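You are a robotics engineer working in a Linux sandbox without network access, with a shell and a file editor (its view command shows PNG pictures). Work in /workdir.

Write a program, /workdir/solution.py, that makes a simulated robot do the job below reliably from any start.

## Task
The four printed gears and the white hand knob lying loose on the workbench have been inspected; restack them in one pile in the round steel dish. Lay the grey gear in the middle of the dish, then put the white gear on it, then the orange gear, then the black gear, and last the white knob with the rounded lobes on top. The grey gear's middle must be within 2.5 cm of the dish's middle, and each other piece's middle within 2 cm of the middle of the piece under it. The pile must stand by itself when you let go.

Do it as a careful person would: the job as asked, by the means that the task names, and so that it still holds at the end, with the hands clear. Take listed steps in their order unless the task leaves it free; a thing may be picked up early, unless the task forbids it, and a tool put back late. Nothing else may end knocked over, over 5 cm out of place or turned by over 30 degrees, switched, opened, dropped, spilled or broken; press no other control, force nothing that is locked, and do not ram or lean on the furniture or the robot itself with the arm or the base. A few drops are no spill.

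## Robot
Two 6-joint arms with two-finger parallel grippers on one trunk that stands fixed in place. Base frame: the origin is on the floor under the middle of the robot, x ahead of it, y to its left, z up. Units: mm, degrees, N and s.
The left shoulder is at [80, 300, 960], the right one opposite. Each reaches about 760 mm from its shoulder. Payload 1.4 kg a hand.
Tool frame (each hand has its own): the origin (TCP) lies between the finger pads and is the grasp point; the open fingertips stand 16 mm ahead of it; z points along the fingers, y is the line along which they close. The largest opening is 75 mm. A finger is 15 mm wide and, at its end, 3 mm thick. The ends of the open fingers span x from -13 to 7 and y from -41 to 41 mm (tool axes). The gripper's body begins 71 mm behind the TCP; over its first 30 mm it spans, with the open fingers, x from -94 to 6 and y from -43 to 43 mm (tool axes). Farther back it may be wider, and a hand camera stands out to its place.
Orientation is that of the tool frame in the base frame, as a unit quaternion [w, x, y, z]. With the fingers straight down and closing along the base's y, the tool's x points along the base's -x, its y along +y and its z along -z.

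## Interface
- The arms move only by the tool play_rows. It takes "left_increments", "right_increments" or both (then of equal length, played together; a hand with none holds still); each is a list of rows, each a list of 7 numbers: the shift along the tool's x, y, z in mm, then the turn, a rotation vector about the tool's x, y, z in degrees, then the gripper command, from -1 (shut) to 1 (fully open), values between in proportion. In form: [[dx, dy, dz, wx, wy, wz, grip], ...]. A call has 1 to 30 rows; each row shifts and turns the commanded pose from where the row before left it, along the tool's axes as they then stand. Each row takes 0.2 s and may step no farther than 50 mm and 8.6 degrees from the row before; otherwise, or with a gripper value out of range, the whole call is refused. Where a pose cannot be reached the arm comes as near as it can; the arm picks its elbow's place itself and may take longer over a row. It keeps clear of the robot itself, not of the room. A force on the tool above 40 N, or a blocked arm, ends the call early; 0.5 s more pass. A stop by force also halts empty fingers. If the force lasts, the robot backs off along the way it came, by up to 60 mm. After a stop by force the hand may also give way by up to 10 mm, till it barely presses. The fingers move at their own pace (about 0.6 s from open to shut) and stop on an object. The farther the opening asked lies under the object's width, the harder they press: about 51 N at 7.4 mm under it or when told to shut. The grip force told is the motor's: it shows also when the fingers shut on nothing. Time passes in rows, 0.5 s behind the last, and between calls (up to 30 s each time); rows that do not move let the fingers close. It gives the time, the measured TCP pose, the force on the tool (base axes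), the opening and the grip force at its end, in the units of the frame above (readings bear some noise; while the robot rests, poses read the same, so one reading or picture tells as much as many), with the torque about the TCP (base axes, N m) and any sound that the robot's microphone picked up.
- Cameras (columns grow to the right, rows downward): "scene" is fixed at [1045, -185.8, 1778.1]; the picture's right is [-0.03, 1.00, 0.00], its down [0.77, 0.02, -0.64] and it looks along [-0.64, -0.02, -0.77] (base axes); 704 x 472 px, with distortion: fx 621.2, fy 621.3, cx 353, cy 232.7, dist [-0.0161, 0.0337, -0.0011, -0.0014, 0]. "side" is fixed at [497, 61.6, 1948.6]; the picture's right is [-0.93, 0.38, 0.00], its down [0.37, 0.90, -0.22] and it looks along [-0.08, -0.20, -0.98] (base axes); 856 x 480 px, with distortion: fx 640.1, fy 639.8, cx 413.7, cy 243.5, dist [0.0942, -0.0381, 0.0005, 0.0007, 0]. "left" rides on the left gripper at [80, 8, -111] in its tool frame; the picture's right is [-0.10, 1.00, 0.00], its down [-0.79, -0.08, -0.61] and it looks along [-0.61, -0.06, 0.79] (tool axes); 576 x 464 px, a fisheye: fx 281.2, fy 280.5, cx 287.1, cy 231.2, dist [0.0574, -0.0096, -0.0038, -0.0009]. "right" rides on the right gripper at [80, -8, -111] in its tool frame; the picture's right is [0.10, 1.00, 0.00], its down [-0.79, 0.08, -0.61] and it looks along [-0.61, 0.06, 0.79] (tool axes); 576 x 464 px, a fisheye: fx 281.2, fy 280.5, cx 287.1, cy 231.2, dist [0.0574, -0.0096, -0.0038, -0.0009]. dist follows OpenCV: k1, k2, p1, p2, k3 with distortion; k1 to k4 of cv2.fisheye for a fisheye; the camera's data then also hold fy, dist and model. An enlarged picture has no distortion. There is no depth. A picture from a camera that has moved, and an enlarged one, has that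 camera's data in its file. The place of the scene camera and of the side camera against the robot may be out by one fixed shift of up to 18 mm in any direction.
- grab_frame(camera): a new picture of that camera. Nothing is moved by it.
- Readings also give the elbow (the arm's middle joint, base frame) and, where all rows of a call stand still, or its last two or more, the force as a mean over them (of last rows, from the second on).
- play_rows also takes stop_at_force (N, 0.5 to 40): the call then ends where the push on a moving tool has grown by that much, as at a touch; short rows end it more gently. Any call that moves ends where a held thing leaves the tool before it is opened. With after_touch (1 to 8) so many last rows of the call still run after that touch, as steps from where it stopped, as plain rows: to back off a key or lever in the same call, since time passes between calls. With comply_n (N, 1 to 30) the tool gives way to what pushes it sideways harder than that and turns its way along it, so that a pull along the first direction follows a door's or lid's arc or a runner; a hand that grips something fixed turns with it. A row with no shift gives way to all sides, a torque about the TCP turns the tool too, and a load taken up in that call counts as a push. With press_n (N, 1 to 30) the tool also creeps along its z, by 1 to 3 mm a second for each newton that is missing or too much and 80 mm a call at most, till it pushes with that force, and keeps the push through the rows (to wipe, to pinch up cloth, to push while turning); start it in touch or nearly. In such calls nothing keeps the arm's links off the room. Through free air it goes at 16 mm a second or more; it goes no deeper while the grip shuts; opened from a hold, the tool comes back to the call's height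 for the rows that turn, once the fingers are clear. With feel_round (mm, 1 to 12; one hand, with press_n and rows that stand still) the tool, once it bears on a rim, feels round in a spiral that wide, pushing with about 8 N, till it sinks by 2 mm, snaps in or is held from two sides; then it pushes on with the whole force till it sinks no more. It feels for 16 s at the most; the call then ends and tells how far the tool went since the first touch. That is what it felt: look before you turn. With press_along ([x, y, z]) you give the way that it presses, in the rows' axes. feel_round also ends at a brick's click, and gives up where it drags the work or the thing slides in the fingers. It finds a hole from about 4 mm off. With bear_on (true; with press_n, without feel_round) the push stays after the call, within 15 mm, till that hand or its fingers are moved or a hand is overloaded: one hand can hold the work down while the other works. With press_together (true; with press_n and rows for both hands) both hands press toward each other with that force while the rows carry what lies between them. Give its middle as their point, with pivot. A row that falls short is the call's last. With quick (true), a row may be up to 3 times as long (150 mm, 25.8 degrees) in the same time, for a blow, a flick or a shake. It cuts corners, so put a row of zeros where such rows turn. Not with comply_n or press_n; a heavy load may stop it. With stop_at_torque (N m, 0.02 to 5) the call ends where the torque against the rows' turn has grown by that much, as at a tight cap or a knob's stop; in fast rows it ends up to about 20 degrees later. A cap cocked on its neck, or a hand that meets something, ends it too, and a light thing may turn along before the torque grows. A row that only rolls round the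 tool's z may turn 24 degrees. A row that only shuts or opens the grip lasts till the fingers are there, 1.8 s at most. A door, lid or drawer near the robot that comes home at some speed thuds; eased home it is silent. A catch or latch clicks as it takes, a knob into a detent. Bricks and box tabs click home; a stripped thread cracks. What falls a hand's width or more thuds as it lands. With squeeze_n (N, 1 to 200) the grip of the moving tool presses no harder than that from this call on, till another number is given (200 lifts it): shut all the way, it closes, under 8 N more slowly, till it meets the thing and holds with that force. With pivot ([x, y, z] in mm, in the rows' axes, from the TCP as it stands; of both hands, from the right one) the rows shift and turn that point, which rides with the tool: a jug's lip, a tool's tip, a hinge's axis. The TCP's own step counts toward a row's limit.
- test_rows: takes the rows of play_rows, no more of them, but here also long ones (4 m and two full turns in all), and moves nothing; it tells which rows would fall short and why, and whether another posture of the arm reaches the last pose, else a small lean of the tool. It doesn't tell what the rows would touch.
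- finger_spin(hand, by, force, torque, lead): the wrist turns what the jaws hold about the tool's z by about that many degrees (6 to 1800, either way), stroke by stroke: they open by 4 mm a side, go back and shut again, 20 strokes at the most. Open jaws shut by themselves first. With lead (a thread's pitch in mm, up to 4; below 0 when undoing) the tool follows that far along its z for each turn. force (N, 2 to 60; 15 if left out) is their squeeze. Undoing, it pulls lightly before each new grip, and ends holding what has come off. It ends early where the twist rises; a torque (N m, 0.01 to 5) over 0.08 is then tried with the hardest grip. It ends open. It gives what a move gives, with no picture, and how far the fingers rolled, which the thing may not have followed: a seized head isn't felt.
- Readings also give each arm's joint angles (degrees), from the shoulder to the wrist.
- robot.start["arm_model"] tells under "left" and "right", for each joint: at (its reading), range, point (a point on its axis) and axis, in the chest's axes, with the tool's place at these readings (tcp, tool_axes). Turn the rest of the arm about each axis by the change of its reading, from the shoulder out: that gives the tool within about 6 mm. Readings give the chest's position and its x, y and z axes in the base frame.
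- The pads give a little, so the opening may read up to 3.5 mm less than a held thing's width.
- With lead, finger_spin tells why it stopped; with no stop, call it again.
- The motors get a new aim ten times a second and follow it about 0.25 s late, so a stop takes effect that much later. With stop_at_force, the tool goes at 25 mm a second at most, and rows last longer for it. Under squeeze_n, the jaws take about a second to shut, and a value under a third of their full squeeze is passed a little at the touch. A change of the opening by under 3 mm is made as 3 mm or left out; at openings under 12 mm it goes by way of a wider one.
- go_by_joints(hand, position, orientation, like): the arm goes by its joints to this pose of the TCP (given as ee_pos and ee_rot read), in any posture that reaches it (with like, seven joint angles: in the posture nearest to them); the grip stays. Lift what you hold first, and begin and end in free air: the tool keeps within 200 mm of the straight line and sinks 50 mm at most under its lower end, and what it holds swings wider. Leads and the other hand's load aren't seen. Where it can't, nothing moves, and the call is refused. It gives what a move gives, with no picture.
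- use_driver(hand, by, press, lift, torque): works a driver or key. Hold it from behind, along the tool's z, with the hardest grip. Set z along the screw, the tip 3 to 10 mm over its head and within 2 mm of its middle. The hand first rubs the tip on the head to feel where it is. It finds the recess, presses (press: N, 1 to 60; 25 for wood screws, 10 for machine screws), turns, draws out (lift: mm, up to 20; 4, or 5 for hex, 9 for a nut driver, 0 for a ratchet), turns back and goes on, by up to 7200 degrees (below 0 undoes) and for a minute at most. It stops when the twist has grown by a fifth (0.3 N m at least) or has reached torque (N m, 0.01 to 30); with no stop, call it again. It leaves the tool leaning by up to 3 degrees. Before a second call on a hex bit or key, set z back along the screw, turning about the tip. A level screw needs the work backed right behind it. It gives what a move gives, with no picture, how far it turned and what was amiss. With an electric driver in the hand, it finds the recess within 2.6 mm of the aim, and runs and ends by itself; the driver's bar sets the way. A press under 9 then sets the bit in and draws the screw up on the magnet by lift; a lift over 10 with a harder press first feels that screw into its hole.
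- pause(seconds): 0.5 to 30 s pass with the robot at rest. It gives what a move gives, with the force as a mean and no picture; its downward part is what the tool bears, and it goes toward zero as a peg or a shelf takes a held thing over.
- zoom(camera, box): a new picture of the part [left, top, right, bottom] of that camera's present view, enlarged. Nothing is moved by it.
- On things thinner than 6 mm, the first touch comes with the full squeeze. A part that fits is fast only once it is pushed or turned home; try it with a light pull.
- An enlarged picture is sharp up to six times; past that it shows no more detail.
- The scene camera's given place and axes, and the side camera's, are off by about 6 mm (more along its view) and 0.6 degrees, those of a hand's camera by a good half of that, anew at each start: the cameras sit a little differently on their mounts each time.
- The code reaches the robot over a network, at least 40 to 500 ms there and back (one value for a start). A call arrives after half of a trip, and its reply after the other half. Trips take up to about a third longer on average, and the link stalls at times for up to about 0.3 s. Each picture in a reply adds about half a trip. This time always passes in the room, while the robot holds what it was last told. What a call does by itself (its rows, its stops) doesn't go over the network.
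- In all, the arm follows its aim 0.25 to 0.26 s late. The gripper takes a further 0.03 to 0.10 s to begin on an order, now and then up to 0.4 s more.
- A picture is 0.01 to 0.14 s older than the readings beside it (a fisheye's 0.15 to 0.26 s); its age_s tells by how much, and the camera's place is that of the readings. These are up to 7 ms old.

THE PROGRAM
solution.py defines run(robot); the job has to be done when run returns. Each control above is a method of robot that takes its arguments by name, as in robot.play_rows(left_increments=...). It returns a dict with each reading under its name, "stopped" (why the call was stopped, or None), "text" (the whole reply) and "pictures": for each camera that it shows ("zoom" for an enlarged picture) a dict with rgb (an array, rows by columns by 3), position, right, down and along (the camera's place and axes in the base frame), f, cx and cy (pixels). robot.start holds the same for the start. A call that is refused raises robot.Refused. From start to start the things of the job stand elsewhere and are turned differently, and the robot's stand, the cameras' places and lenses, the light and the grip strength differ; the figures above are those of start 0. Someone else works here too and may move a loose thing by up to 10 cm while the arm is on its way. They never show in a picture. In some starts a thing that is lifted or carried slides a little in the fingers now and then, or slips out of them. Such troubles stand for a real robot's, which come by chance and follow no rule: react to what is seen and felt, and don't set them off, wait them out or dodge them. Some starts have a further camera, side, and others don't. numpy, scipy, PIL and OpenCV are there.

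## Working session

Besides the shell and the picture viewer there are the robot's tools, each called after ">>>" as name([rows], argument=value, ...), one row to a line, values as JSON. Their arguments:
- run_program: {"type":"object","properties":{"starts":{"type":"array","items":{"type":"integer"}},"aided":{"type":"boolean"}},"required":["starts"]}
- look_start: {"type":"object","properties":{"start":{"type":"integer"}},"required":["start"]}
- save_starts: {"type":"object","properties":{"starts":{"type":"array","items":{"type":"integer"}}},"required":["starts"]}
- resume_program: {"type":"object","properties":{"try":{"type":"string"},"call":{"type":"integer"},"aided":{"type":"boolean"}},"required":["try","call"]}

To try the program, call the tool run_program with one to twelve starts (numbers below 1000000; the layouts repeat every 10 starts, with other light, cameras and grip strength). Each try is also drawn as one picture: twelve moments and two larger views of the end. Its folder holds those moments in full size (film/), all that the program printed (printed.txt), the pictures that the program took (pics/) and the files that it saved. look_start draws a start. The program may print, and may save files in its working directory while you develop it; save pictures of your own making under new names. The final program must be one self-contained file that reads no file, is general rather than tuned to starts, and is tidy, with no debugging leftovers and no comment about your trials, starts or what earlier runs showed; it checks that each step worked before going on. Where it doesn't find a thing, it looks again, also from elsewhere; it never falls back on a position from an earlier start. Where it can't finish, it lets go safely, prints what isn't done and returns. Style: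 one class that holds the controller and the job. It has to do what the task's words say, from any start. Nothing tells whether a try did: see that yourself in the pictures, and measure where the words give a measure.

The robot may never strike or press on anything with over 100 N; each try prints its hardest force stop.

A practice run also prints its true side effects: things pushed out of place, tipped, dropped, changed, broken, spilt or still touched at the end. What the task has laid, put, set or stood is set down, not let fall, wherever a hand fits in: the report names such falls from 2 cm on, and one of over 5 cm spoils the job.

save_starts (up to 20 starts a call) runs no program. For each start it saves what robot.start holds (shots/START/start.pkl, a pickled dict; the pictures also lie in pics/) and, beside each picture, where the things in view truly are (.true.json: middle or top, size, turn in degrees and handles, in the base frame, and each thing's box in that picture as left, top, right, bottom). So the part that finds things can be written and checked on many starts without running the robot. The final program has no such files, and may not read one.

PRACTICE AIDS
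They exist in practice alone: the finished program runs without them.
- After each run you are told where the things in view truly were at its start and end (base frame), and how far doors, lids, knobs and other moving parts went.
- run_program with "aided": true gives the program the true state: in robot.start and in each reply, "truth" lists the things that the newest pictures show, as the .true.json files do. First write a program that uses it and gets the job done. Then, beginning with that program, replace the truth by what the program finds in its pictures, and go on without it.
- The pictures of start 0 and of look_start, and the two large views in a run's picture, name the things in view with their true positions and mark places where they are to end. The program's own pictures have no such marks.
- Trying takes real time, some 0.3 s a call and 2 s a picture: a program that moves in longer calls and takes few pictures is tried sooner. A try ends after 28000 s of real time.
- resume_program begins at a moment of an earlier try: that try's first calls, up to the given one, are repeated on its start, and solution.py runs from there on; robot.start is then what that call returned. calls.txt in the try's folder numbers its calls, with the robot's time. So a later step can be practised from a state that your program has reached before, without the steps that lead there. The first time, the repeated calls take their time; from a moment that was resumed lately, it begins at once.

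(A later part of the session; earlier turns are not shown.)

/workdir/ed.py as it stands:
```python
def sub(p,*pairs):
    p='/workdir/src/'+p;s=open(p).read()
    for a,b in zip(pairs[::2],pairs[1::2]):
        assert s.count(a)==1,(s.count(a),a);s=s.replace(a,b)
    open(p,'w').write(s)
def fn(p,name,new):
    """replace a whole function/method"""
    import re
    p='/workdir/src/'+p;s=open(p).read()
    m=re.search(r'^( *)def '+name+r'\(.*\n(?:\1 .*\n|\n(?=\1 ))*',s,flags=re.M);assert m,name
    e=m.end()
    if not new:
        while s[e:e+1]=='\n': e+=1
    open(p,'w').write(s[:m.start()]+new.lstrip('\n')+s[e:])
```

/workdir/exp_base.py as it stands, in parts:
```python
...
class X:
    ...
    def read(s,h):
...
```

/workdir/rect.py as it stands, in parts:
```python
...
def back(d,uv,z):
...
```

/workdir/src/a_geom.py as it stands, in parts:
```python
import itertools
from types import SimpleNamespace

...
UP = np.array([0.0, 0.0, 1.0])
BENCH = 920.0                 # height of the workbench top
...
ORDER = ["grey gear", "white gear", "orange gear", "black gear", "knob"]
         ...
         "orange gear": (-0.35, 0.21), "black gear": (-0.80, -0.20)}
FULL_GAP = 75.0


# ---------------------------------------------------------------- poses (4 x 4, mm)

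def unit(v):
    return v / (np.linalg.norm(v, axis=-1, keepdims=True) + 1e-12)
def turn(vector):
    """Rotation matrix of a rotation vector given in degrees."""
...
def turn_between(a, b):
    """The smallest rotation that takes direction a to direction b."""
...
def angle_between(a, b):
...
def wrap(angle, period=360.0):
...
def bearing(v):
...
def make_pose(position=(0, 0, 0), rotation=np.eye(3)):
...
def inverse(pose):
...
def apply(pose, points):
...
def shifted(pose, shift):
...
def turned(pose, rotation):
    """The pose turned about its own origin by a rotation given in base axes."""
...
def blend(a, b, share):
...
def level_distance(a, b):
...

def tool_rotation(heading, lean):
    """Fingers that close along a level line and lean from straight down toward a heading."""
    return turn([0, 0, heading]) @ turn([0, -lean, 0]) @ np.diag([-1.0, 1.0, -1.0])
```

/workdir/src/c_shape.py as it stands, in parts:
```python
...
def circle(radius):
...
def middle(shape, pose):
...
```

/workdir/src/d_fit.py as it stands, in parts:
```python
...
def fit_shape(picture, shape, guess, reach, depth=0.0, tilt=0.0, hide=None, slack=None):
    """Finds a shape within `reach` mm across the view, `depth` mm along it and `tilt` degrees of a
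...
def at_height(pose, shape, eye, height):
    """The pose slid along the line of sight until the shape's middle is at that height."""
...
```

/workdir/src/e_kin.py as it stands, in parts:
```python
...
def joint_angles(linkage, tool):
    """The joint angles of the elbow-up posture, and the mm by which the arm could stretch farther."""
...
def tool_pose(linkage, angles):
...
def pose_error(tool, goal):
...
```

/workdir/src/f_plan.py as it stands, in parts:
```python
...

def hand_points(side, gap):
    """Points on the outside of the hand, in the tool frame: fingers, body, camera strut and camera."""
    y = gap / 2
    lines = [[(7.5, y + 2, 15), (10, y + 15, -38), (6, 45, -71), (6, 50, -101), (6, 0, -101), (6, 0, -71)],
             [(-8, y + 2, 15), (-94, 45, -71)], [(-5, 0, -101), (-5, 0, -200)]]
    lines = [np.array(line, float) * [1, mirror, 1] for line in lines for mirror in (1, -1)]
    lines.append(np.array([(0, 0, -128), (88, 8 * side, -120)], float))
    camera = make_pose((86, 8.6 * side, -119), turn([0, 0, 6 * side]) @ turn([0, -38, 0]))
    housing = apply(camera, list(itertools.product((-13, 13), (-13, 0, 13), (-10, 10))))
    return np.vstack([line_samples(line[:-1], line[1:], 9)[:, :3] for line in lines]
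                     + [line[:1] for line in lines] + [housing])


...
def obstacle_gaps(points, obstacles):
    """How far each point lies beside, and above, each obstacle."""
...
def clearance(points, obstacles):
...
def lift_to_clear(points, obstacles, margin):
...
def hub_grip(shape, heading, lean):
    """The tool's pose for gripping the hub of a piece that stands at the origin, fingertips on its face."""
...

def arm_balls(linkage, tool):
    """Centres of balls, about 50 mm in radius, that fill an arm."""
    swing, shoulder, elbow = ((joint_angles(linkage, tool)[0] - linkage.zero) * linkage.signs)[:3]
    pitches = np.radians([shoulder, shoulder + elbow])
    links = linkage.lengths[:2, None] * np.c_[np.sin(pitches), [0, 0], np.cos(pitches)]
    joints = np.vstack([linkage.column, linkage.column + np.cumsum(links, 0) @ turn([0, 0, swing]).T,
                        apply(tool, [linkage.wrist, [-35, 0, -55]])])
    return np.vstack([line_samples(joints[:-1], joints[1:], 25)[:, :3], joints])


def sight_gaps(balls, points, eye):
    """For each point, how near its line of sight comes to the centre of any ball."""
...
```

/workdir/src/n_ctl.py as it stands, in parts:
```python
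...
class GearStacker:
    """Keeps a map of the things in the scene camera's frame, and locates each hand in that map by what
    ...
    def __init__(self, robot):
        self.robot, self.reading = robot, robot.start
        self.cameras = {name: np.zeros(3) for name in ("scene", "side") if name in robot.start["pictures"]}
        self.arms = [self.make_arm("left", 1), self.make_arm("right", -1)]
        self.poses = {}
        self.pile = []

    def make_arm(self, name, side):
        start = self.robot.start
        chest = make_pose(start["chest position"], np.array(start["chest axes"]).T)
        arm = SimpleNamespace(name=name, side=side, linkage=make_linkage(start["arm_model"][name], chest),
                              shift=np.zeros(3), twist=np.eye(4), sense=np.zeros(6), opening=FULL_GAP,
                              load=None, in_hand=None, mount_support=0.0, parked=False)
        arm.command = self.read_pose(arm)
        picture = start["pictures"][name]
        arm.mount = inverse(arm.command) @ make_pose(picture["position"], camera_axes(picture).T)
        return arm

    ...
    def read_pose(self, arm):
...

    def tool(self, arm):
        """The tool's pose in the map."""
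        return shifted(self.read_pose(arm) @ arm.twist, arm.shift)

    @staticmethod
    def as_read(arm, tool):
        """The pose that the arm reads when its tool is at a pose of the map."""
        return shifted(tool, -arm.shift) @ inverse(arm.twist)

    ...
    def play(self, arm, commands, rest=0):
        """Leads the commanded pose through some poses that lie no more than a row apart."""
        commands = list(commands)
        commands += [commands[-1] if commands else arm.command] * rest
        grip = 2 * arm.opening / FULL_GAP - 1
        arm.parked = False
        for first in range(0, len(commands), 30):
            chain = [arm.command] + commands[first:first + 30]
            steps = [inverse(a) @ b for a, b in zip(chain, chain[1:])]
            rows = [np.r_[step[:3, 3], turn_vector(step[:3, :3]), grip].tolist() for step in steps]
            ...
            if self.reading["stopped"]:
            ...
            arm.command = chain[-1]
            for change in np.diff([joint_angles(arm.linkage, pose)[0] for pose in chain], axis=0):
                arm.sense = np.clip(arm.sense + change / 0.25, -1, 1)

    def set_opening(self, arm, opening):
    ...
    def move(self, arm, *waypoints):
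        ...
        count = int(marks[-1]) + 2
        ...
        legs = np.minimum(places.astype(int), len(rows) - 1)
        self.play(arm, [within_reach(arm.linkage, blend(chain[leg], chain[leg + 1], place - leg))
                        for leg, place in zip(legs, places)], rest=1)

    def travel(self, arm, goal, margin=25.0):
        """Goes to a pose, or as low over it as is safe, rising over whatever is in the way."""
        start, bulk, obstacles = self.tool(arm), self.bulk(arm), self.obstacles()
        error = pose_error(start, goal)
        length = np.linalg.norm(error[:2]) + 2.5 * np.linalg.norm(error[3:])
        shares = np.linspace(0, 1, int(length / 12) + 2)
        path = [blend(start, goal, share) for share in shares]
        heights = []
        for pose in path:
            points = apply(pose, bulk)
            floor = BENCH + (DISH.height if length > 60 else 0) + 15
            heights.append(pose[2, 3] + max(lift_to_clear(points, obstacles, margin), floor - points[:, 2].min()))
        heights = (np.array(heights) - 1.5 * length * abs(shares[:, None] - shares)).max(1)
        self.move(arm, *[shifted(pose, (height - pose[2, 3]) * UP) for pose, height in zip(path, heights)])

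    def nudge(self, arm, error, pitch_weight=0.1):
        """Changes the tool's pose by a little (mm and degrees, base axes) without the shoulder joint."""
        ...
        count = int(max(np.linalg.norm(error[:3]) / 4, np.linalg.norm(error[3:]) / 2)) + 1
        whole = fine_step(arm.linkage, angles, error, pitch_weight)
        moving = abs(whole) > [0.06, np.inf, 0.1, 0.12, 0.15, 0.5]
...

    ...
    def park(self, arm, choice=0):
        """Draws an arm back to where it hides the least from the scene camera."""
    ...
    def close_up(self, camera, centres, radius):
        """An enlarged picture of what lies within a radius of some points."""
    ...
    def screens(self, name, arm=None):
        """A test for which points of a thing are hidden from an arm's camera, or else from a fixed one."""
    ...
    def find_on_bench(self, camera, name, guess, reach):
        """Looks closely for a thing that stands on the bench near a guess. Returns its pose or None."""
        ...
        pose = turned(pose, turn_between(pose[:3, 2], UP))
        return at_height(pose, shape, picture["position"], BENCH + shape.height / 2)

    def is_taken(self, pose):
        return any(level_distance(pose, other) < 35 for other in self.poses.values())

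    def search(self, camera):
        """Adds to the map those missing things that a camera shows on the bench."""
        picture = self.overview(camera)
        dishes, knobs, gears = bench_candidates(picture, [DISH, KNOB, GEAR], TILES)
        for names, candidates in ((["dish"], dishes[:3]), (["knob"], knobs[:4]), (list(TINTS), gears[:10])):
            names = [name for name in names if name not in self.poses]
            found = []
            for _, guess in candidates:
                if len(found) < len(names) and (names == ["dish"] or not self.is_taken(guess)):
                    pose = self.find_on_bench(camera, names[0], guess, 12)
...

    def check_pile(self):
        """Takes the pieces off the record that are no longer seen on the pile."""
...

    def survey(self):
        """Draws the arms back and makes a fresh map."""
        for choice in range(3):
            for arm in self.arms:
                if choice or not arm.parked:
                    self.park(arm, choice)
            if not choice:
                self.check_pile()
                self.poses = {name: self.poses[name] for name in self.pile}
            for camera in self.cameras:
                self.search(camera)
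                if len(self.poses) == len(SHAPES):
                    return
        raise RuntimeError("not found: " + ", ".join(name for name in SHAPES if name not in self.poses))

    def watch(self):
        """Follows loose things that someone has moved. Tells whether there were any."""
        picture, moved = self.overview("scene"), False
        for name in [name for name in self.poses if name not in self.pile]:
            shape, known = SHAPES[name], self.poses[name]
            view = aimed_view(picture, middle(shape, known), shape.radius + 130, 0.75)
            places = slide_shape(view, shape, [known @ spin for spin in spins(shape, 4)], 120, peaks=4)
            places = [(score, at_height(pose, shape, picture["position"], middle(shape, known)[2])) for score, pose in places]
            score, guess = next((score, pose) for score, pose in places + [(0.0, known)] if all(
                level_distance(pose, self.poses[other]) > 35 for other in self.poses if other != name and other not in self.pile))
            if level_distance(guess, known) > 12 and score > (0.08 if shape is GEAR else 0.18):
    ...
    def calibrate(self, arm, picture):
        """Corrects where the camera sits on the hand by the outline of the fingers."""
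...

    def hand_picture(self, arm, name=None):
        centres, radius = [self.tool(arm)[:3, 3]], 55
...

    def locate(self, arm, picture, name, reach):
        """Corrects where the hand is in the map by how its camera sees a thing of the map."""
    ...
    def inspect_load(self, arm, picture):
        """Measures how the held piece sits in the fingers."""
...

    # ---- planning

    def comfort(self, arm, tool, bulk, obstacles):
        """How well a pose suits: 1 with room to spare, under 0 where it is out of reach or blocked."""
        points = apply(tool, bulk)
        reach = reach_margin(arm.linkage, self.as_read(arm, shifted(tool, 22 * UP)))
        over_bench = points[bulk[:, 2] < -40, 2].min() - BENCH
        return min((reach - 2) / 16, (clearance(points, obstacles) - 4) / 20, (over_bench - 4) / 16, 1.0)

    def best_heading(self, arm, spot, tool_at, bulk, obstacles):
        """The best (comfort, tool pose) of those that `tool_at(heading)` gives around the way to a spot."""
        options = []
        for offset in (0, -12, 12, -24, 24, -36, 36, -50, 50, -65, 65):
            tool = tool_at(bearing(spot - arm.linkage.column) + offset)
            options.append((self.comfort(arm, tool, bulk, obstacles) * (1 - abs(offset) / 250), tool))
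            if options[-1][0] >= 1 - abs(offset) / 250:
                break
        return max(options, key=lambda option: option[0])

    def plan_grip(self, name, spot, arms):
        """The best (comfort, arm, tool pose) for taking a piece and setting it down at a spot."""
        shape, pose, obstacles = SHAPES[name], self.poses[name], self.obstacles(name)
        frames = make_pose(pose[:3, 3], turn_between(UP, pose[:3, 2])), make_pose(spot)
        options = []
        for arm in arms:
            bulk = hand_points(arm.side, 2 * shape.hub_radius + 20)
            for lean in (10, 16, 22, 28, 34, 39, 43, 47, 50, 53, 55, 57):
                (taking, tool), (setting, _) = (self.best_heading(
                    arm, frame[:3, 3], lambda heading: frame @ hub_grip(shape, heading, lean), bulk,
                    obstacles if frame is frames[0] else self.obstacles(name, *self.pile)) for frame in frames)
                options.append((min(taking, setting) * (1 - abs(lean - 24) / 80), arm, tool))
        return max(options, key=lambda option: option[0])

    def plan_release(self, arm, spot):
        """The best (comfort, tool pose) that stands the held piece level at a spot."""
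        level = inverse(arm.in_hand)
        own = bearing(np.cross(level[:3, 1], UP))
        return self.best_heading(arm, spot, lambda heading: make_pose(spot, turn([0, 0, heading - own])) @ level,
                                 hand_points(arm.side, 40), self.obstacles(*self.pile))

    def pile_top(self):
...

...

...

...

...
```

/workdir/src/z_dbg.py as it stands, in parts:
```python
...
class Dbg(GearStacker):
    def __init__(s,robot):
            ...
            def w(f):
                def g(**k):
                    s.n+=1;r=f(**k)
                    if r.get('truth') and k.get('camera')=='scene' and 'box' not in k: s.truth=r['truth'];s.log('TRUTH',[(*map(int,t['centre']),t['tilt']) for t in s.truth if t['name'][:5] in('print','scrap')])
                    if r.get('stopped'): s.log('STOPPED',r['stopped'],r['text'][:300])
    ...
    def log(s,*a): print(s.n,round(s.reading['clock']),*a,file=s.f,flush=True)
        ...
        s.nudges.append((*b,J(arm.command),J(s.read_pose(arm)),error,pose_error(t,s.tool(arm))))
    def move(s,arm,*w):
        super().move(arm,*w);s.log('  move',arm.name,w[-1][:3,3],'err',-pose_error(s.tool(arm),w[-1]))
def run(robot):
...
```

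```bash
cd /workdir && cp src/n_ctl.py v/n_ctl_v1.py && python3 - <<'E'
from ed import *
fn('e_kin.py','reach_margin','')
fn('e_kin.py','within_reach','''
def within_reach(linkage, tool, spare=2.0):
    """The pose itself, or one near it that keeps a little room to the ends of the arm's travel."""
    for _ in range(4):
        angles, stretch = joint_angles(linkage, tool)
        tool = shifted(tool, max(0.0, spare - stretch) * unit((linkage.column - tool[:3, 3]) * [1, 1, 0]))
    return tool_pose(linkage, np.clip(angles, linkage.limits[:, 0] + 2, linkage.limits[:, 1] - 2))
''')
fn('e_kin.py','fine_step','''
def fine_step(linkage, angles, error):
    """Joint steps for a small move that spare the shoulder, which sticks and slips the most. The turn
    about the elbow's axis is what gives way for it."""
    tool = tool_pose(linkage, angles)
    jacobian = np.array([pose_error(tool, tool_pose(linkage, angles + 0.1 * joint)) for joint in np.eye(6)]).T / 0.1
    weights = np.eye(6)
    weights[3:, 3:] -= 0.85 * np.outer(jacobian[3:, 2], jacobian[3:, 2])
    weighted = weights @ jacobian * [1, 0, 1, 1, 1, 1]
    return np.linalg.solve(weighted.T @ weighted + 1e-3 * np.eye(6), weighted.T @ weights @ error)
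''')
sub('a_geom.py','''def tool_rotation(''','''def heading_of(tool):
    return bearing(np.cross(tool[:3, 1], UP))


def unspun(pose):
    """The pose without its turn about its own z axis."""
    return make_pose(pose[:3, 3], turn_between(UP, pose[:3, 2]))


def tool_rotation(''')
sub('f_plan.py','''def arm_balls(''','''def hub_share(shape, in_hand):
    """The share of a piece's hub, by height, that lies between the finger pads."""
    x, _, z = apply(in_hand, np.outer(np.linspace(shape.body_top, shape.height, 20), UP)).T
    return float(np.mean((x < 7) & (z < 15.5) & (x > -7 - 0.8 * (15.5 - z))))


def hub_press(point, heading, lean, roll):
    """The pose of a tool, rolled onto its side for a longer reach, whose shut fingertips rest on a point."""
    rotation = tool_rotation(heading, lean) @ turn([0, 0, roll])
    return make_pose(point - rotation @ [3, 2.5 * np.sign(roll), 14], rotation)


def tightness(room, comfortable):
    """A cost that is 1 at a comfortable amount of room and rises steeply as the room runs out."""
    return (comfortable / max(room, 1.0)) ** 2 + 10 * max(0.0, 1.0 - room)


def arm_balls(''')
sub('n_ctl.py','''sense=np.zeros(6), opening=FULL_GAP,
                              load=None, in_hand=None,''','''opening=FULL_GAP,
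                              load=None, in_hand=None, origin=None,''',
'''        self.pile = []

''','''        self.pile = []
        self.bench_spots = []

''',
'''            for change in np.diff([joint_angles(arm.linkage, pose)[0] for pose in chain], axis=0):
                arm.sense = np.clip(arm.sense + change / 0.25, -1, 1)
''','',
'''    def tool(self, arm):
        """The tool's pose in the map."""
        return shifted(self.read_pose(arm) @ arm.twist, arm.shift)
''','''    def tool(self, arm):
        return self.as_mapped(arm, self.read_pose(arm))

    @staticmethod
    def as_mapped(arm, read):
        """The tool's pose in the map when the arm reads a pose."""
        return shifted(read @ arm.twist, arm.shift)
''')
fn('n_ctl.py','move','''
    def reachable(self, arm, pose, spare):
        return self.as_mapped(arm, within_reach(arm.linkage, self.as_read(arm, pose), spare))

    def move(self, arm, *waypoints, pace=18.0):
        """Goes straight from one pose of the map to the next, at `pace` mm a row, easing in and out."""
        chain = [arm.command] + [within_reach(arm.linkage, self.as_read(arm, pose)) for pose in waypoints]
        errors = np.array([pose_error(a, b) for a, b in zip(chain, chain[1:])])
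        swings = abs(np.diff([joint_angles(arm.linkage, pose)[0] for pose in chain], axis=0)).max(1)
        rows = np.max([np.linalg.norm(errors[:, :3], axis=1) / pace, np.linalg.norm(errors[:, 3:], axis=1) / 4, swings / 4], 0)
        marks = np.r_[0, np.cumsum(rows + 1e-6)]
        eased = np.sin(np.linspace(0, np.pi / 2, int(marks[-1]) + 3)[1:]) ** 2
        places = np.interp(marks[-1] * eased, marks, range(len(chain)))
        legs = np.minimum(places.astype(int), len(rows) - 1)
        self.play(arm, [within_reach(arm.linkage, blend(chain[leg], chain[leg + 1], place - leg))
                        for leg, place in zip(legs, places)])
''')
fn('n_ctl.py','travel','''
    def travel(self, arm, goal, margin=25.0):
        """Goes to a pose, or as low over it as is safe, rising over whatever is in the way."""
        start, bulk, obstacles = self.tool(arm), self.bulk(arm), self.obstacles()
        error = pose_error(start, goal)
        length = np.linalg.norm(error[:2]) + 2.5 * np.linalg.norm(error[3:])
        floor = BENCH + 15 + (DISH.height if length > 60 else 0)
        shares = np.linspace(0, 1, int(length / 12) + 2)
        path = [blend(start, goal, share) for share in shares]
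        for _ in range(2):
            clouds = [apply(pose, bulk) for pose in path]
            lifts = np.array([max(lift_to_clear(cloud, obstacles, margin), floor - cloud[:, 2].min()) for cloud in clouds])
            lifts = (lifts - 1.2 * length * abs(shares[:, None] - shares)).max(1)
            path = [self.reachable(arm, shifted(pose, lift * UP), 7.0) for pose, lift in zip(path, lifts)]
        self.move(arm, *path)
''')
fn('n_ctl.py','nudge','''
    def nudge(self, arm, error):
        """Changes the tool's pose by a little (mm and degrees, base axes) without the shoulder joint."""
        angles = joint_angles(arm.linkage, arm.command)[0]
        count = int(max(np.linalg.norm(error[:3]) / 6, np.linalg.norm(error[:2]) / 3, np.linalg.norm(error[3:]) / 2)) + 1
        commands = []
        for _ in range(count):
            angles = angles + np.clip(fine_step(arm.linkage, angles, error / count), -3, 3)
            commands.append(within_reach(arm.linkage, tool_pose(arm.linkage, angles)))
            angles = joint_angles(arm.linkage, commands[-1])[0]
        self.play(arm, commands)
''')
fn('n_ctl.py','align','''
    def align(self, arm, goal):
        """Nudges the tool until it stands at a pose in free air."""
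        for _ in range(8):
            tool = self.tool(arm)
            error = pose_error(tool, goal)
            roll = error[3:] @ np.cross(tool[:3, 1], UP)
            if np.linalg.norm(error[:2]) < 1.5 and abs(error[2]) < 6 and abs(roll) < 1:
                return
            self.nudge(arm, error * [1, 1, 0.6, 1, 1, 1])
''')
fn('n_ctl.py','lower','''
    def lower(self, arm, goal):
        """Nudges the tool down to a position, or until something has clearly held it back."""
        held_back = 0.0
        for _ in range(16):
            before = self.tool(arm)[:3, 3]
            left = before[2] - goal[2]
            if left < 0.6 + 0.15 * held_back or held_back > 14:
                return
            step = max(0.5 * left, min(left + 0.7, 3.0))
            self.nudge(arm, np.r_[0.8 * (goal - before)[:2], -step, 0, 0, 0])
            held_back = max(0.0, held_back + step + self.tool(arm)[2, 3] - before[2])

    def rise(self, arm, height):
        """Nudges the tool straight up by at least that height."""
        goal = self.tool(arm)[2, 3] + height
        for _ in range(4):
            left = goal - self.tool(arm)[2, 3]
            if left > 0:
                self.nudge(arm, np.r_[0, 0, left + 7, 0, 0, 0])
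''')
fn('n_ctl.py','watch','')
fn('n_ctl.py','is_taken','''
    def is_known(self, pose, eye):
        """Whether the line of sight to a pose leads to a piece that is in the map already."""
        middles = [middle(SHAPES[name], self.poses[name]) for name in ORDER if name in self.poses]
        return bool(middles) and sight_gaps(np.array(middles), middle(GEAR, pose)[None], eye)[0] < 22
''')
sub('n_ctl.py','not self.is_taken(guess)','not self.is_known(guess, picture["position"])',
'''        return at_height(pose, shape, picture["position"], BENCH + shape.height / 2)
''','''        on_bench, in_dish = (at_height(pose, shape, picture["position"], level + shape.height / 2)
                             for level in (BENCH, BENCH + DISH.floor))
        if shape is not DISH and "dish" in self.poses and level_distance(in_dish, self.poses["dish"]) < DISH.wall:
            return in_dish
        self.bench_spots.append(on_bench[:2, 3])
        return on_bench
''',
'''    def search(self, camera):
        """Adds to the map those missing things that a camera shows on the bench."""
''','''    def search(self, camera):
        """Adds to the map those missing things that a camera shows on the bench."""
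        if camera == "side" and self.poses:
            name, known = min(self.poses.items(), key=lambda item: item[1][2, 3])
            seen = self.find_on_bench(camera, name, known, 40)
            if seen is not None:
                self.cameras[camera] += (known - seen)[:3, 3]
''')
fn('n_ctl.py','survey','''
    def survey(self):
        """Draws the arms back and makes a fresh map."""
        earlier = self.poses
        for choice in range(3):
            for arm in self.arms:
                if arm.load and choice:
                    self.set_aside(arm, arm.origin)
                if arm.load:
                    self.travel(arm, shifted(self.plan_release(arm, arm.origin)[1], 60 * UP))
                elif choice or not arm.parked:
                    self.park(arm, choice)
            self.check_pile()
            earlier, self.poses = self.poses, {name: self.poses[name] for name in self.pile}
            held = [arm.load for arm in self.arms if arm.load]
            wanted = ["dish"] if held else list(SHAPES) if choice < 2 else ["dish"] + ORDER[:len(self.pile) + 1]
            for camera in self.cameras:
                if any(name not in self.poses for name in wanted):
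                    self.search(camera)
            missing = [name for name in wanted if name not in self.poses]
            self.poses = {name: pose for name, pose in {**earlier, **self.poses}.items() if name not in held}
            if not missing:
                return
        raise RuntimeError("not found: " + ", ".join(missing))
''')
fn('n_ctl.py','hand_picture','''
    def hand_picture(self, arm, name=None, radius=55.0):
        """A close picture of the fingertips and a thing of the map, once the arm has come to rest."""
        self.reading = self.robot.pause(seconds=0.5)
        centres = [self.tool(arm)[:3, 3]]
        if name:
            spread = circle(max(1.0, SHAPES[name].radius - 35))
            centres += list(middle(SHAPES[name], self.poses[name]) + np.pad(spread, ((0, 0), (0, 1))))
        return self.close_up(arm.name, centres, radius)
''')
s=open('src/n_ctl.py').read()
s=s[:s.index('    # ---- planning')]+'''    # ---- planning

    def awkwardness(self, arm, tool, bulk, obstacles, care):
        """The cost of working at a pose: under 2 with room to spare, over 20 where it is out of reach or
        blocked. A stretched arm places the tool less well, which counts `care` times."""
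        angles, stretch = joint_angles(arm.linkage, self.as_read(arm, shifted(tool, 8 * UP)))
        travel_left = np.minimum(angles - arm.linkage.limits[:, 0], arm.linkage.limits[:, 1] - angles).min()
        points = apply(tool, bulk)
        return (care * 10 / max(stretch, 1.0) + tightness(stretch, 5) + tightness(travel_left - 2, 5)
                + tightness(clearance(points, obstacles), 11) + tightness(points[bulk[:, 2] < -40, 2].min() - BENCH, 7))

    def best_heading(self, arm, spot, tool_at, bulk, obstacles, care=1.0):
        """The best (cost, tool pose) of those that `tool_at(heading)` gives around the way to a spot."""
        best = np.inf, None
        for offset in (0, -12, 12, -24, 24, -36, 36, -48, 48, -60, 60, -75, 75):
            if (offset / 70) ** 2 < best[0]:
                tool = tool_at(bearing(spot - arm.linkage.column) + offset)
                cost = self.awkwardness(arm, tool, bulk, obstacles, care) + (offset / 70) ** 2
                best = min(best, (cost, tool), key=FIRST)
        return best

    def grip_options(self, name, pose, care=1.0, leave_out=()):
        """For each arm and lean, the best (cost, tool pose) for holding a piece at a pose by its hub."""
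        shape, frame, obstacles = SHAPES[name], unspun(pose), self.obstacles(name, *leave_out)
        return {(arm.name, lean): self.best_heading(
            arm, frame[:3, 3], lambda heading: frame @ hub_grip(shape, heading, lean),
            hand_points(arm.side, 2 * shape.hub_radius + 18), obstacles, care) for arm in self.arms for lean in LEANS}

    def stacking_costs(self, name):
        """For each arm and lean, the cost of putting a piece on the pile with that grip."""
        options = self.grip_options(name, make_pose(self.pile_top()[1]), 2.0, self.pile)
        return {key: cost + ((key[1] - 24) / 40) ** 2 for key, (cost, _) in options.items()}

    def plan_grip(self, name, arms):
        """The cost of taking a piece, with the arm and tool pose that suit both that and the pile."""
        taking, stacking = self.grip_options(name, self.poses[name]), self.stacking_costs(name)
        regrip = min(stacking.values()) + REGRIP_COST
        arm, lean = min(itertools.product(arms, LEANS), key=lambda choice: (
            taking[choice[0].name, choice[1]][0] + min(stacking[choice[0].name, choice[1]], regrip + 3)))
        return taking[arm.name, lean][0], arm, taking[arm.name, lean][1]

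    def plan_release(self, arm, spot, care=1.0):
        """The best (cost, tool pose) that stands the held piece level at a spot."""
        level = inverse(arm.in_hand)
        under = [name for name in self.pile if level_distance(self.poses[name], make_pose(spot)) < 30]
        return self.best_heading(
            arm, spot, lambda heading: make_pose(spot, turn([0, 0, heading - heading_of(level)])) @ level,
            hand_points(arm.side, 40), self.obstacles(*under), care)

    def free_spots(self, name):
        """Spots with room for a piece, between the places where things were seen to stand on the bench."""
        hull = cv2.convexHull(np.array(self.bench_spots, np.float32))
        grid = itertools.product(*(np.arange(low, high, 25.0) for low, high in zip(hull.min(0)[0], hull.max(0)[0])))
        solid = self.obstacles(name) * [1, 1, -1, 1, 1]
        solid[:, 2] = -np.inf
        spots = np.array([(x, y, BENCH) for x, y in grid if cv2.pointPolygonTest(hull, (x, y), True) > -10]).reshape(-1, 3)
        return spots[obstacle_gaps(spots, solid)[0].min(1) > SHAPES[name].radius + 14]

    def handiest(self, name, spots, cost_of):
        """Of some spots, each with a cost of bringing a piece there, the one from which it is stacked
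        most easily. Returns the whole cost and the spot."""
        stacking, best = self.stacking_costs(name), (np.inf, None)
        for cost, spot in sorted(((cost_of(spot), spot) for spot in spots), key=FIRST):
            if cost + min(stacking.values()) + 0.5 < best[0] and cost < IMPOSSIBLE:
                taking = self.grip_options(name, make_pose(spot))
                best = min(best, (cost + min(taking[key][0] + stacking[key] for key in taking), spot), key=FIRST)
        return best

    def plan_press(self, name, arms):
        """The best (cost, arm, tool pose) for pressing shut fingertips on the hub of a far piece."""
        top, obstacles, options = apply(self.poses[name], SHAPES[name].height * UP), self.obstacles(name), []
        for arm, lean, roll in itertools.product(arms, (40, 50, 56, 60, 64, 67, 70), (-80, -55, 55, 80)):
            cost, tool = self.best_heading(arm, top, lambda heading: hub_press(top, heading, lean, roll),
                                           hand_points(arm.side, 0), obstacles)
            options.append((cost, arm, tool))
        return min(options, key=FIRST)

    def plan_slide(self, name, arm, press):
        """The spot to which a piece is best slid with the tool pressed on it, or None."""
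        start, bulk, obstacles = self.poses[name][:3, 3], hand_points(arm.side, 0), self.obstacles(name)

        def cost_of(spot):
            way = np.outer(np.linspace(0.2, 1, 5), (spot - start) * [1, 1, 0])
            if obstacle_gaps(start + way, obstacles)[0].min() < SHAPES[name].radius + 4:
                return np.inf
            return np.linalg.norm(way[-1]) / 50 + max(
                self.awkwardness(arm, shifted(press, shift), bulk, obstacles, 0.0) for shift in way)
        spots = [spot for spot in self.free_spots(name) if 20 < np.linalg.norm(spot - start) < 180]
        return self.handiest(name, spots, cost_of)[1]

    def pile_top(self):
        """The thing that the next piece goes on, and the spot where its foot goes."""
        name = self.pile[-1] if self.pile else "dish"
        return name, apply(self.poses[name], (SHAPES[name].height if self.pile else DISH.floor) * UP)

    # ---- taking a piece

    def visit(self, arm, name, pose):
        """Brings the open hand to a pose over a piece, and finds out from there where it is."""
        for other in self.arms:
            if other is not arm and not other.parked:
                self.park(other)
        arm.opening = FULL_GAP
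        self.travel(arm, pose, margin=30)
        self.locate(arm, self.calibrate(arm, self.hand_picture(arm, name, 75)), name, 36)

    def draw_near(self, name):
        """Slides a piece that cannot be gripped where it is to a better spot, with a fingertip on its hub."""
        _, arm, press = self.plan_press(name, self.arms)
        self.visit(arm, name, shifted(press, 50 * UP))
        cost, _, press = self.plan_press(name, [arm])
        self.note("plan", name, None, press, cost)
        spot = self.plan_slide(name, arm, press) if cost < 5 * IMPOSSIBLE else None
        if spot is None:
            raise RuntimeError(f"the {name} is out of reach")
        arm.opening = 0.0
        self.travel(arm, shifted(press, 30 * UP), margin=12)
        self.move(arm, shifted(press, 18 * UP))
        self.locate(arm, self.hand_picture(arm, name), name, 12)
        aim = shifted(press, pose_error(self.tool(arm), press)[:3] * [1, 1, 0])
        for _ in range(5):
            self.move(arm, aim, pace=5)
            aim = shifted(aim, -5 * UP)
            if self.tool(arm)[2, 3] < press[2, 3] + 2:
                break
        slide = (spot - self.poses[name][:3, 3]) * [1, 1, 0]
        self.note("slide", name, None, make_pose(slide), 0)
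        self.move(arm, aim, shifted(aim, slide), pace=5)
        self.poses[name] = shifted(self.poses[name], slide)
        self.move(arm, shifted(press, slide + 40 * UP))

    def reach_hub(self, arm, name):
        """Lowers the open fingers onto a piece's face, either side of its hub. Tells whether they are there."""
        shape, frame = SHAPES[name], unspun(self.poses[name])
        tool = inverse(frame) @ self.tool(arm)
        grip = frame @ hub_grip(shape, heading_of(tool), angle_between(tool[:3, 2], -UP))
        self.align(arm, shifted(grip, (shape.height - shape.body_top + 6) * UP))
        self.lower(arm, grip[:3, 3])
        self.locate(arm, self.hand_picture(arm, name), name, 8)
        in_hand = inverse(self.tool(arm)) @ self.poses[name]
        self.note("grip", name, None, in_hand, hub_share(shape, in_hand))
        return hub_share(shape, in_hand) >= 0.7 and abs(apply(in_hand, shape.height * UP)[1]) < 4

    def pick(self, name):
        """Takes a piece by its hub and lifts it. Returns the arm, or None if it cannot be gripped there."""
        shape = SHAPES[name]
        hub = shape.height - shape.body_top
        cost, arm, grip = self.plan_grip(name, self.arms)
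        self.note("plan", name, None, grip, cost)
        if cost < 4 * IMPOSSIBLE:
            self.visit(arm, name, shifted(grip, 55 * UP))
            cost, _, grip = self.plan_grip(name, [arm])
            self.note("plan", name, None, grip, cost)
        if cost > IMPOSSIBLE / 2:
            return None
        arm.opening = 2 * shape.hub_radius + 18
        self.travel(arm, shifted(grip, (hub + 26) * UP), margin=12)
        self.move(arm, shifted(grip, (hub + 12) * UP))
        self.locate(arm, self.hand_picture(arm, name), name, 12)
        for _ in range(4):
            if self.reach_hub(arm, name):
                self.set_opening(arm, 0.0)
                if abs(self.gap(arm) - 2 * shape.hub_radius + 1) < 3:
                    arm.load, arm.origin = name, self.poses[name][:3, 3]
                    arm.in_hand = inverse(self.tool(arm)) @ self.poses.pop(name)
                    self.rise(arm, 6)
                    self.inspect_load(arm, self.hand_picture(arm))
                    return arm
                self.set_opening(arm, 2 * shape.hub_radius + 18)
            self.rise(arm, hub)
        raise RuntimeError(f"the fingers did not get round the hub of the {name}")

    # ---- setting a piece down

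    def bring_over(self, arm, spot, height):
        """Nudges the held piece to stand level at a height over a spot."""
        held = self.tool(arm) @ arm.in_hand
        rotation = turn_between(held[:3, 2], UP)
        self.align(arm, turned(shifted(self.tool(arm), spot + height * UP - held[:3, 3]), rotation))

    def set_on(self, arm, spot):
        self.lower(arm, self.tool(arm)[:3, 3] + spot - (self.tool(arm) @ arm.in_hand)[:3, 3])

    def let_go(self, arm, level):
        """Frees the piece that now stands on a level. The fingers open wide only when off its face."""
        shape, held = SHAPES[arm.load], self.tool(arm) @ arm.in_hand
        self.poses[arm.load] = make_pose([*held[:2, 3], level], turn_between(held[:3, 2], UP) @ held[:3, :3])
        arm.load = None
        self.set_opening(arm, 2 * shape.hub_radius + 4)
        self.rise(arm, 3)
        arm.opening += 14
        self.rise(arm, max(1.0, level + shape.height + 22 - self.tool(arm)[2, 3]))

    def set_aside(self, arm, spot):
        """Sets the held piece down on a free spot."""
        goal = self.plan_release(arm, spot)[1]
        self.travel(arm, shifted(goal, 30 * UP))
        self.move(arm, shifted(goal, 20 * UP))
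        self.bring_over(arm, spot, 12)
        self.set_on(arm, spot - 10 * UP)
        self.let_go(arm, spot[2])

    def look_down(self, arm, base, reach):
        """Measures both the held piece and the thing that it goes on. Returns the piece's pose."""
        self.inspect_load(arm, self.locate(arm, self.hand_picture(arm, base, 45 + reach), base, reach))
        return self.tool(arm) @ arm.in_hand

    def seat(self, arm):
        """Stands the held piece on the pile, and returns once it is seen to rest there, centred and level."""
        base, spot = self.pile_top()
        self.travel(arm, shifted(self.plan_release(arm, spot, 2.0)[1], 32 * UP))
        self.look_down(arm, base, 30)
        for attempt in range(6):
            if attempt % 2 == 0:
                goal = self.plan_release(arm, spot, 2.0)[1]
                self.travel(arm, shifted(goal, 24 * UP), margin=12)
                self.move(arm, shifted(goal, 18 * UP))
                self.look_down(arm, base, 10)
            self.bring_over(arm, spot, 10)
            self.set_on(arm, spot)
            held = self.look_down(arm, base, 8)
            offset, gap = np.linalg.norm(held[:2, 3] - spot[:2]), held[2, 3] - spot[2]
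            self.note("down", arm.load, None, shifted(held, -spot), angle_between(held[:3, 2], UP))
            leeway = (1 + attempt / 5) * (1 if self.pile else 2)
            if offset < 2.2 * leeway and gap < 1.0 * leeway and angle_between(held[:3, 2], UP) < 3 * leeway:
                return
            self.rise(arm, 5)
        raise RuntimeError(f"the {arm.load} did not come to rest on the {base}")

    def stack(self, arm):
        """Puts the held piece on the pile. Returns how far it then stands from the middle of what is under it."""
        name, (base, spot) = arm.load, self.pile_top()
        self.seat(arm)
        self.pile.append(name)
        self.let_go(arm, spot[2])
        picture = self.locate(arm, self.hand_picture(arm, base, 62), name, 10)
        seen, support = fit_shape(picture, SHAPES[base], self.poses[base], 10, hide=self.screens(base, arm),
                                  slack=[30, 30, 1, 0.3, 0.3, 30])
        self.note("under", base, picture, seen, support)
        if support > 0.28:
            self.poses[name] = shifted(self.poses[name], (self.poses[base] - seen)[:3, 3] * [1, 1, 0])
        return level_distance(self.poses[name], self.poses[base])

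    # ---- the job

    def advance(self):
        """Takes the next piece a step further: nearer, to a spot for a better grip, or onto the pile."""
        name = ORDER[len(self.pile)]
        arm = next((arm for arm in self.arms if arm.load), None) or self.pick(name)
        if arm is None:
            self.draw_near(name)
            return
        direct = self.plan_release(arm, self.pile_top()[1], 2.0)[0]
        self.note("direct", name, None, np.eye(4), direct)
        if direct > min(self.stacking_costs(name).values()) + REGRIP_COST:
            cost, spot = self.handiest(name, self.free_spots(name), lambda spot: self.plan_release(arm, spot)[0])
            self.note("relay", name, None, make_pose(spot), cost)
            if cost < direct:
                self.set_aside(arm, spot)
                return
        if direct > 2 * IMPOSSIBLE:
            raise RuntimeError("the pile is out of reach")
        if self.stack(arm) > (6 if len(self.pile) > 1 else 15):
            self.pile.pop()

    def recover(self):
        """After a setback: forgets a piece that is no longer in the fingers, and lifts the hands clear."""
        for arm in self.arms:
            if not arm.parked:
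                self.reading = self.robot.pause(seconds=1.0)
                if arm.load and self.gap(arm) < 8:
                    print(f"The {arm.load} slipped out of the fingers.")
                    arm.load = None
                self.move(arm, shifted(self.tool(arm), 25 * UP))

    def note(self, *args):
        pass

    def run(self):
        for arm in self.arms:
            tool = self.tool(arm)
            self.move(arm, shifted(tool, max(0.0, BENCH + 95 - tool[2, 3]) * UP))
        steps = iter(range(25))
        for attempt in range(4):
            try:
                if attempt:
                    self.recover()
                self.survey()
                while len(self.pile) < len(ORDER) and next(steps, None) is not None:
                    self.advance()
                    if len(self.pile) == len(ORDER):
                        self.survey()
                break
            except (RuntimeError, self.robot.Refused) as setback:
                print(f"Setback: {setback}.")
                self.note("setback", None, None, None, 0)


def run(robot):
    GearStacker(robot).run()
'''
s=s.replace('''        solid = self.obstacles(name) * [1, 1, -1, 1, 1]
''','''        solid = self.obstacles(name)
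''')
open('src/n_ctl.py','w').write(s)
sub('a_geom.py','FULL_GAP = 75.0\n','''FULL_GAP = 75.0
LEANS = (10, 16, 22, 28, 34, 39, 43, 47, 50, 53, 55, 57)      # degrees from straight down
IMPOSSIBLE = 20.0             # the cost of a pose that is out of reach or blocked
REGRIP_COST = 2.0             # what setting a piece down for a new grip has to save
FIRST = operator.itemgetter(0)
''','import itertools\n','import functools\nimport itertools\nimport operator\n')
sub('f_plan.py','def hand_points(','@functools.lru_cache\ndef hand_points(')
fn('z_dbg.py','nudge','''
    def nudge(s,arm,error):
        t=s.tool(arm);super().nudge(arm,error);s.log('   nudge',error[:3],'got',pose_error(t,s.tool(arm))[:3],'F',s.reading[arm.name+'_ft_force'],'J3',s.reading[arm.name+'_joint angles'][3])
''')
sub('z_dbg.py','def move(s,arm,*w):','def move(s,arm,*w,**k):','super().move(arm,*w)','super().move(arm,*w,**k)',"t['name'][:5] in('print','scrap')","t['name'][:7] in('printed','scrap d')")
E
./build.sh
cat > t14.py <<'E'
from lib import *
exec(open('src/n_ctl.py').read())
NM=['grey gear','dish','white gear','orange gear','black gear','knob']
def setup(st):
    S=pickle.load(open(f'shots/{st}/start.pkl','rb'));g=GearStacker(SimpleNamespace(start=S))
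    tr=[t for t in json.load(open(f'shots/{st}/pics/000_side.true.json'))['things'] if t['name'][:5] in('print','scrap')]
    g.poses={n:make_pose([*t['centre'][:2],920]) for n,t in zip(NM,tr)};g.bench_spots=[p[:2,3] for p in g.poses.values()];return g
def sim(g):
    out='';ok=True
    for k in range(10):
        if len(g.pile)==5: return out,ok
        n=ORDER[len(g.pile)];spot=g.pile_top()[1];c,a,T=g.plan_grip(n,g.arms)
        if c>IMPOSSIBLE/2:
            c2,a,T=g.plan_press(n,g.arms);sp=g.plan_slide(n,a,T) if c2<5*IMPOSSIBLE else None
            out+=f" | {n[:2]} DRAG({c:.0f}) {a.name[0]} {c2:.1f} l{angle_between(T[:3,2],-UP):.0f} r{np.linalg.norm((g.poses[n][:3,3]-a.linkage.column)[:2]):.0f} {None if sp is None else (sp-g.poses[n][:3,3])[:2].round()}"
            if sp is None: return out,False
            g.poses[n]=make_pose(sp);continue
        a.load=n;a.in_hand=inverse(T)@g.poses.pop(n);d=g.plan_release(a,spot,2)[0]
        out+=f" | {a.name[0]} {c:.1f}/{d:.1f} l{angle_between(T[:3,2],-UP):.0f} h{wrap(bearing(T[:3,2])-bearing(T[:3,3]-a.linkage.column)):.0f}"
        if d>min(g.stacking_costs(n).values())+REGRIP_COST:
            c,sp=g.handiest(n,g.free_spots(n),lambda s:g.plan_release(a,s)[0])
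            if c<d: g.poses[n]=make_pose(sp);a.load=None;out+=' RELAY';continue
        a.load=None
        if d>IMPOSSIBLE: return out,False
        g.poses[n]=make_pose(spot);g.pile.append(n)
    return out,False
if __name__=='__main__':
  if len(sys.argv)<2:
    for st in range(10):
        t0=time.time();print(st,*sim(setup(st)),round(time.time()-t0,1))
  else:
    rng=np.random.default_rng(int(sys.argv[1]));bad=0;N=int(sys.argv[2]);nd=nr=0
    for i in range(N):
        g=setup(i%10)
        while 1:
            n=NM[rng.integers(6)];P=shifted(g.poses[n],turn([0,0,rng.uniform(-70,70)])@[rng.uniform(50,100),0,0])
            if all(level_distance(P,p)>SHAPES[n].radius+SHAPES[m].radius+5 for m,p in g.poses.items() if m!=n): break
        g.poses[n]=P;g.bench_spots.append(P[:2,3]);o,ok=sim(g);bad+=not ok;nd+='DRAG' in o;nr+='RELAY' in o
        if not ok: print(i%10,n,P[:2,3].round(),o[-70:])
    print('bad',bad,'drag',nd,'relay',nr,'of',N)
E
python3 t14.py; (OMP_NUM_THREADS=1 python3 t14.py 1 60 & OMP_NUM_THREADS=1 python3 t14.py 2 60; wait)
```

```text
1294 solution.py
0  | r 0.2/0.4 l28 h0 | r 0.4/0.3 l34 h12 | r 0.5/0.2 l39 h-24 | r 0.4/0.2 l50 h0 | l 0.3/0.4 l50 h0 True 0.7
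1  | r 0.3/0.6 l39 h0 | l 0.7/0.3 l47 h-24 | l 0.2/0.3 l34 h0 | r 1.2/0.2 l55 h0 | l 0.4/0.2 l50 h0 True 0.8
2  | r 0.3/0.4 l22 h0 | r 0.5/0.3 l34 h0 | r 0.2/0.2 l34 h-12 | r 0.3/0.2 l47 h0 | r 0.4/0.2 l39 h-24 True 0.9
3  | l 0.4/0.4 l28 h0 | l 1.9/0.4 l55 h36 | l 0.2/0.3 l39 h0 | l 0.8/0.2 l53 h0 | l 0.6/0.2 l43 h-24 True 0.9
4  | r 0.2/0.4 l28 h0 | r 0.2/0.3 l39 h0 | r 0.6/0.2 l34 h-12 | r 0.3/0.2 l43 h0 | r 0.5/0.2 l47 h24 True 0.8
5  | r 0.2/0.4 l28 h0 | r 0.3/0.3 l28 h0 | r 0.5/0.2 l47 h0 | r 0.4/0.2 l50 h0 | r 0.4/0.2 l39 h-24 True 0.8
6  | r 0.3/0.4 l28 h12 | r 0.3/0.3 l28 h0 | r 0.3/0.2 l28 h-12 | r 0.4/0.2 l43 h0 | r 0.4/0.2 l43 h-12 True 0.7
7  | r 0.4/0.4 l34 h12 | r 0.3/0.3 l39 h12 | r 0.6/0.3 l34 h-12 | r 0.6/0.2 l53 h0 | r 1.2/0.1 l55 h-24 True 0.6
8  | r 0.2/0.5 l34 h0 | r 0.4/0.3 l47 h12 | r 0.4/0.2 l43 h-12 | r 0.3/0.2 l43 h0 | r 0.9/0.2 l53 h-12 True 0.6
9  | r 0.2/0.4 l28 h0 | r 0.2/0.3 l39 h0 | r 0.5/0.3 l28 h0 | r 0.3/0.2 l47 h0 | l 0.3/0.5 l50 h0 True 0.5
bad 0 drag 6 relay 0 of 60
bad 0 drag 8 relay 0 of 60
```

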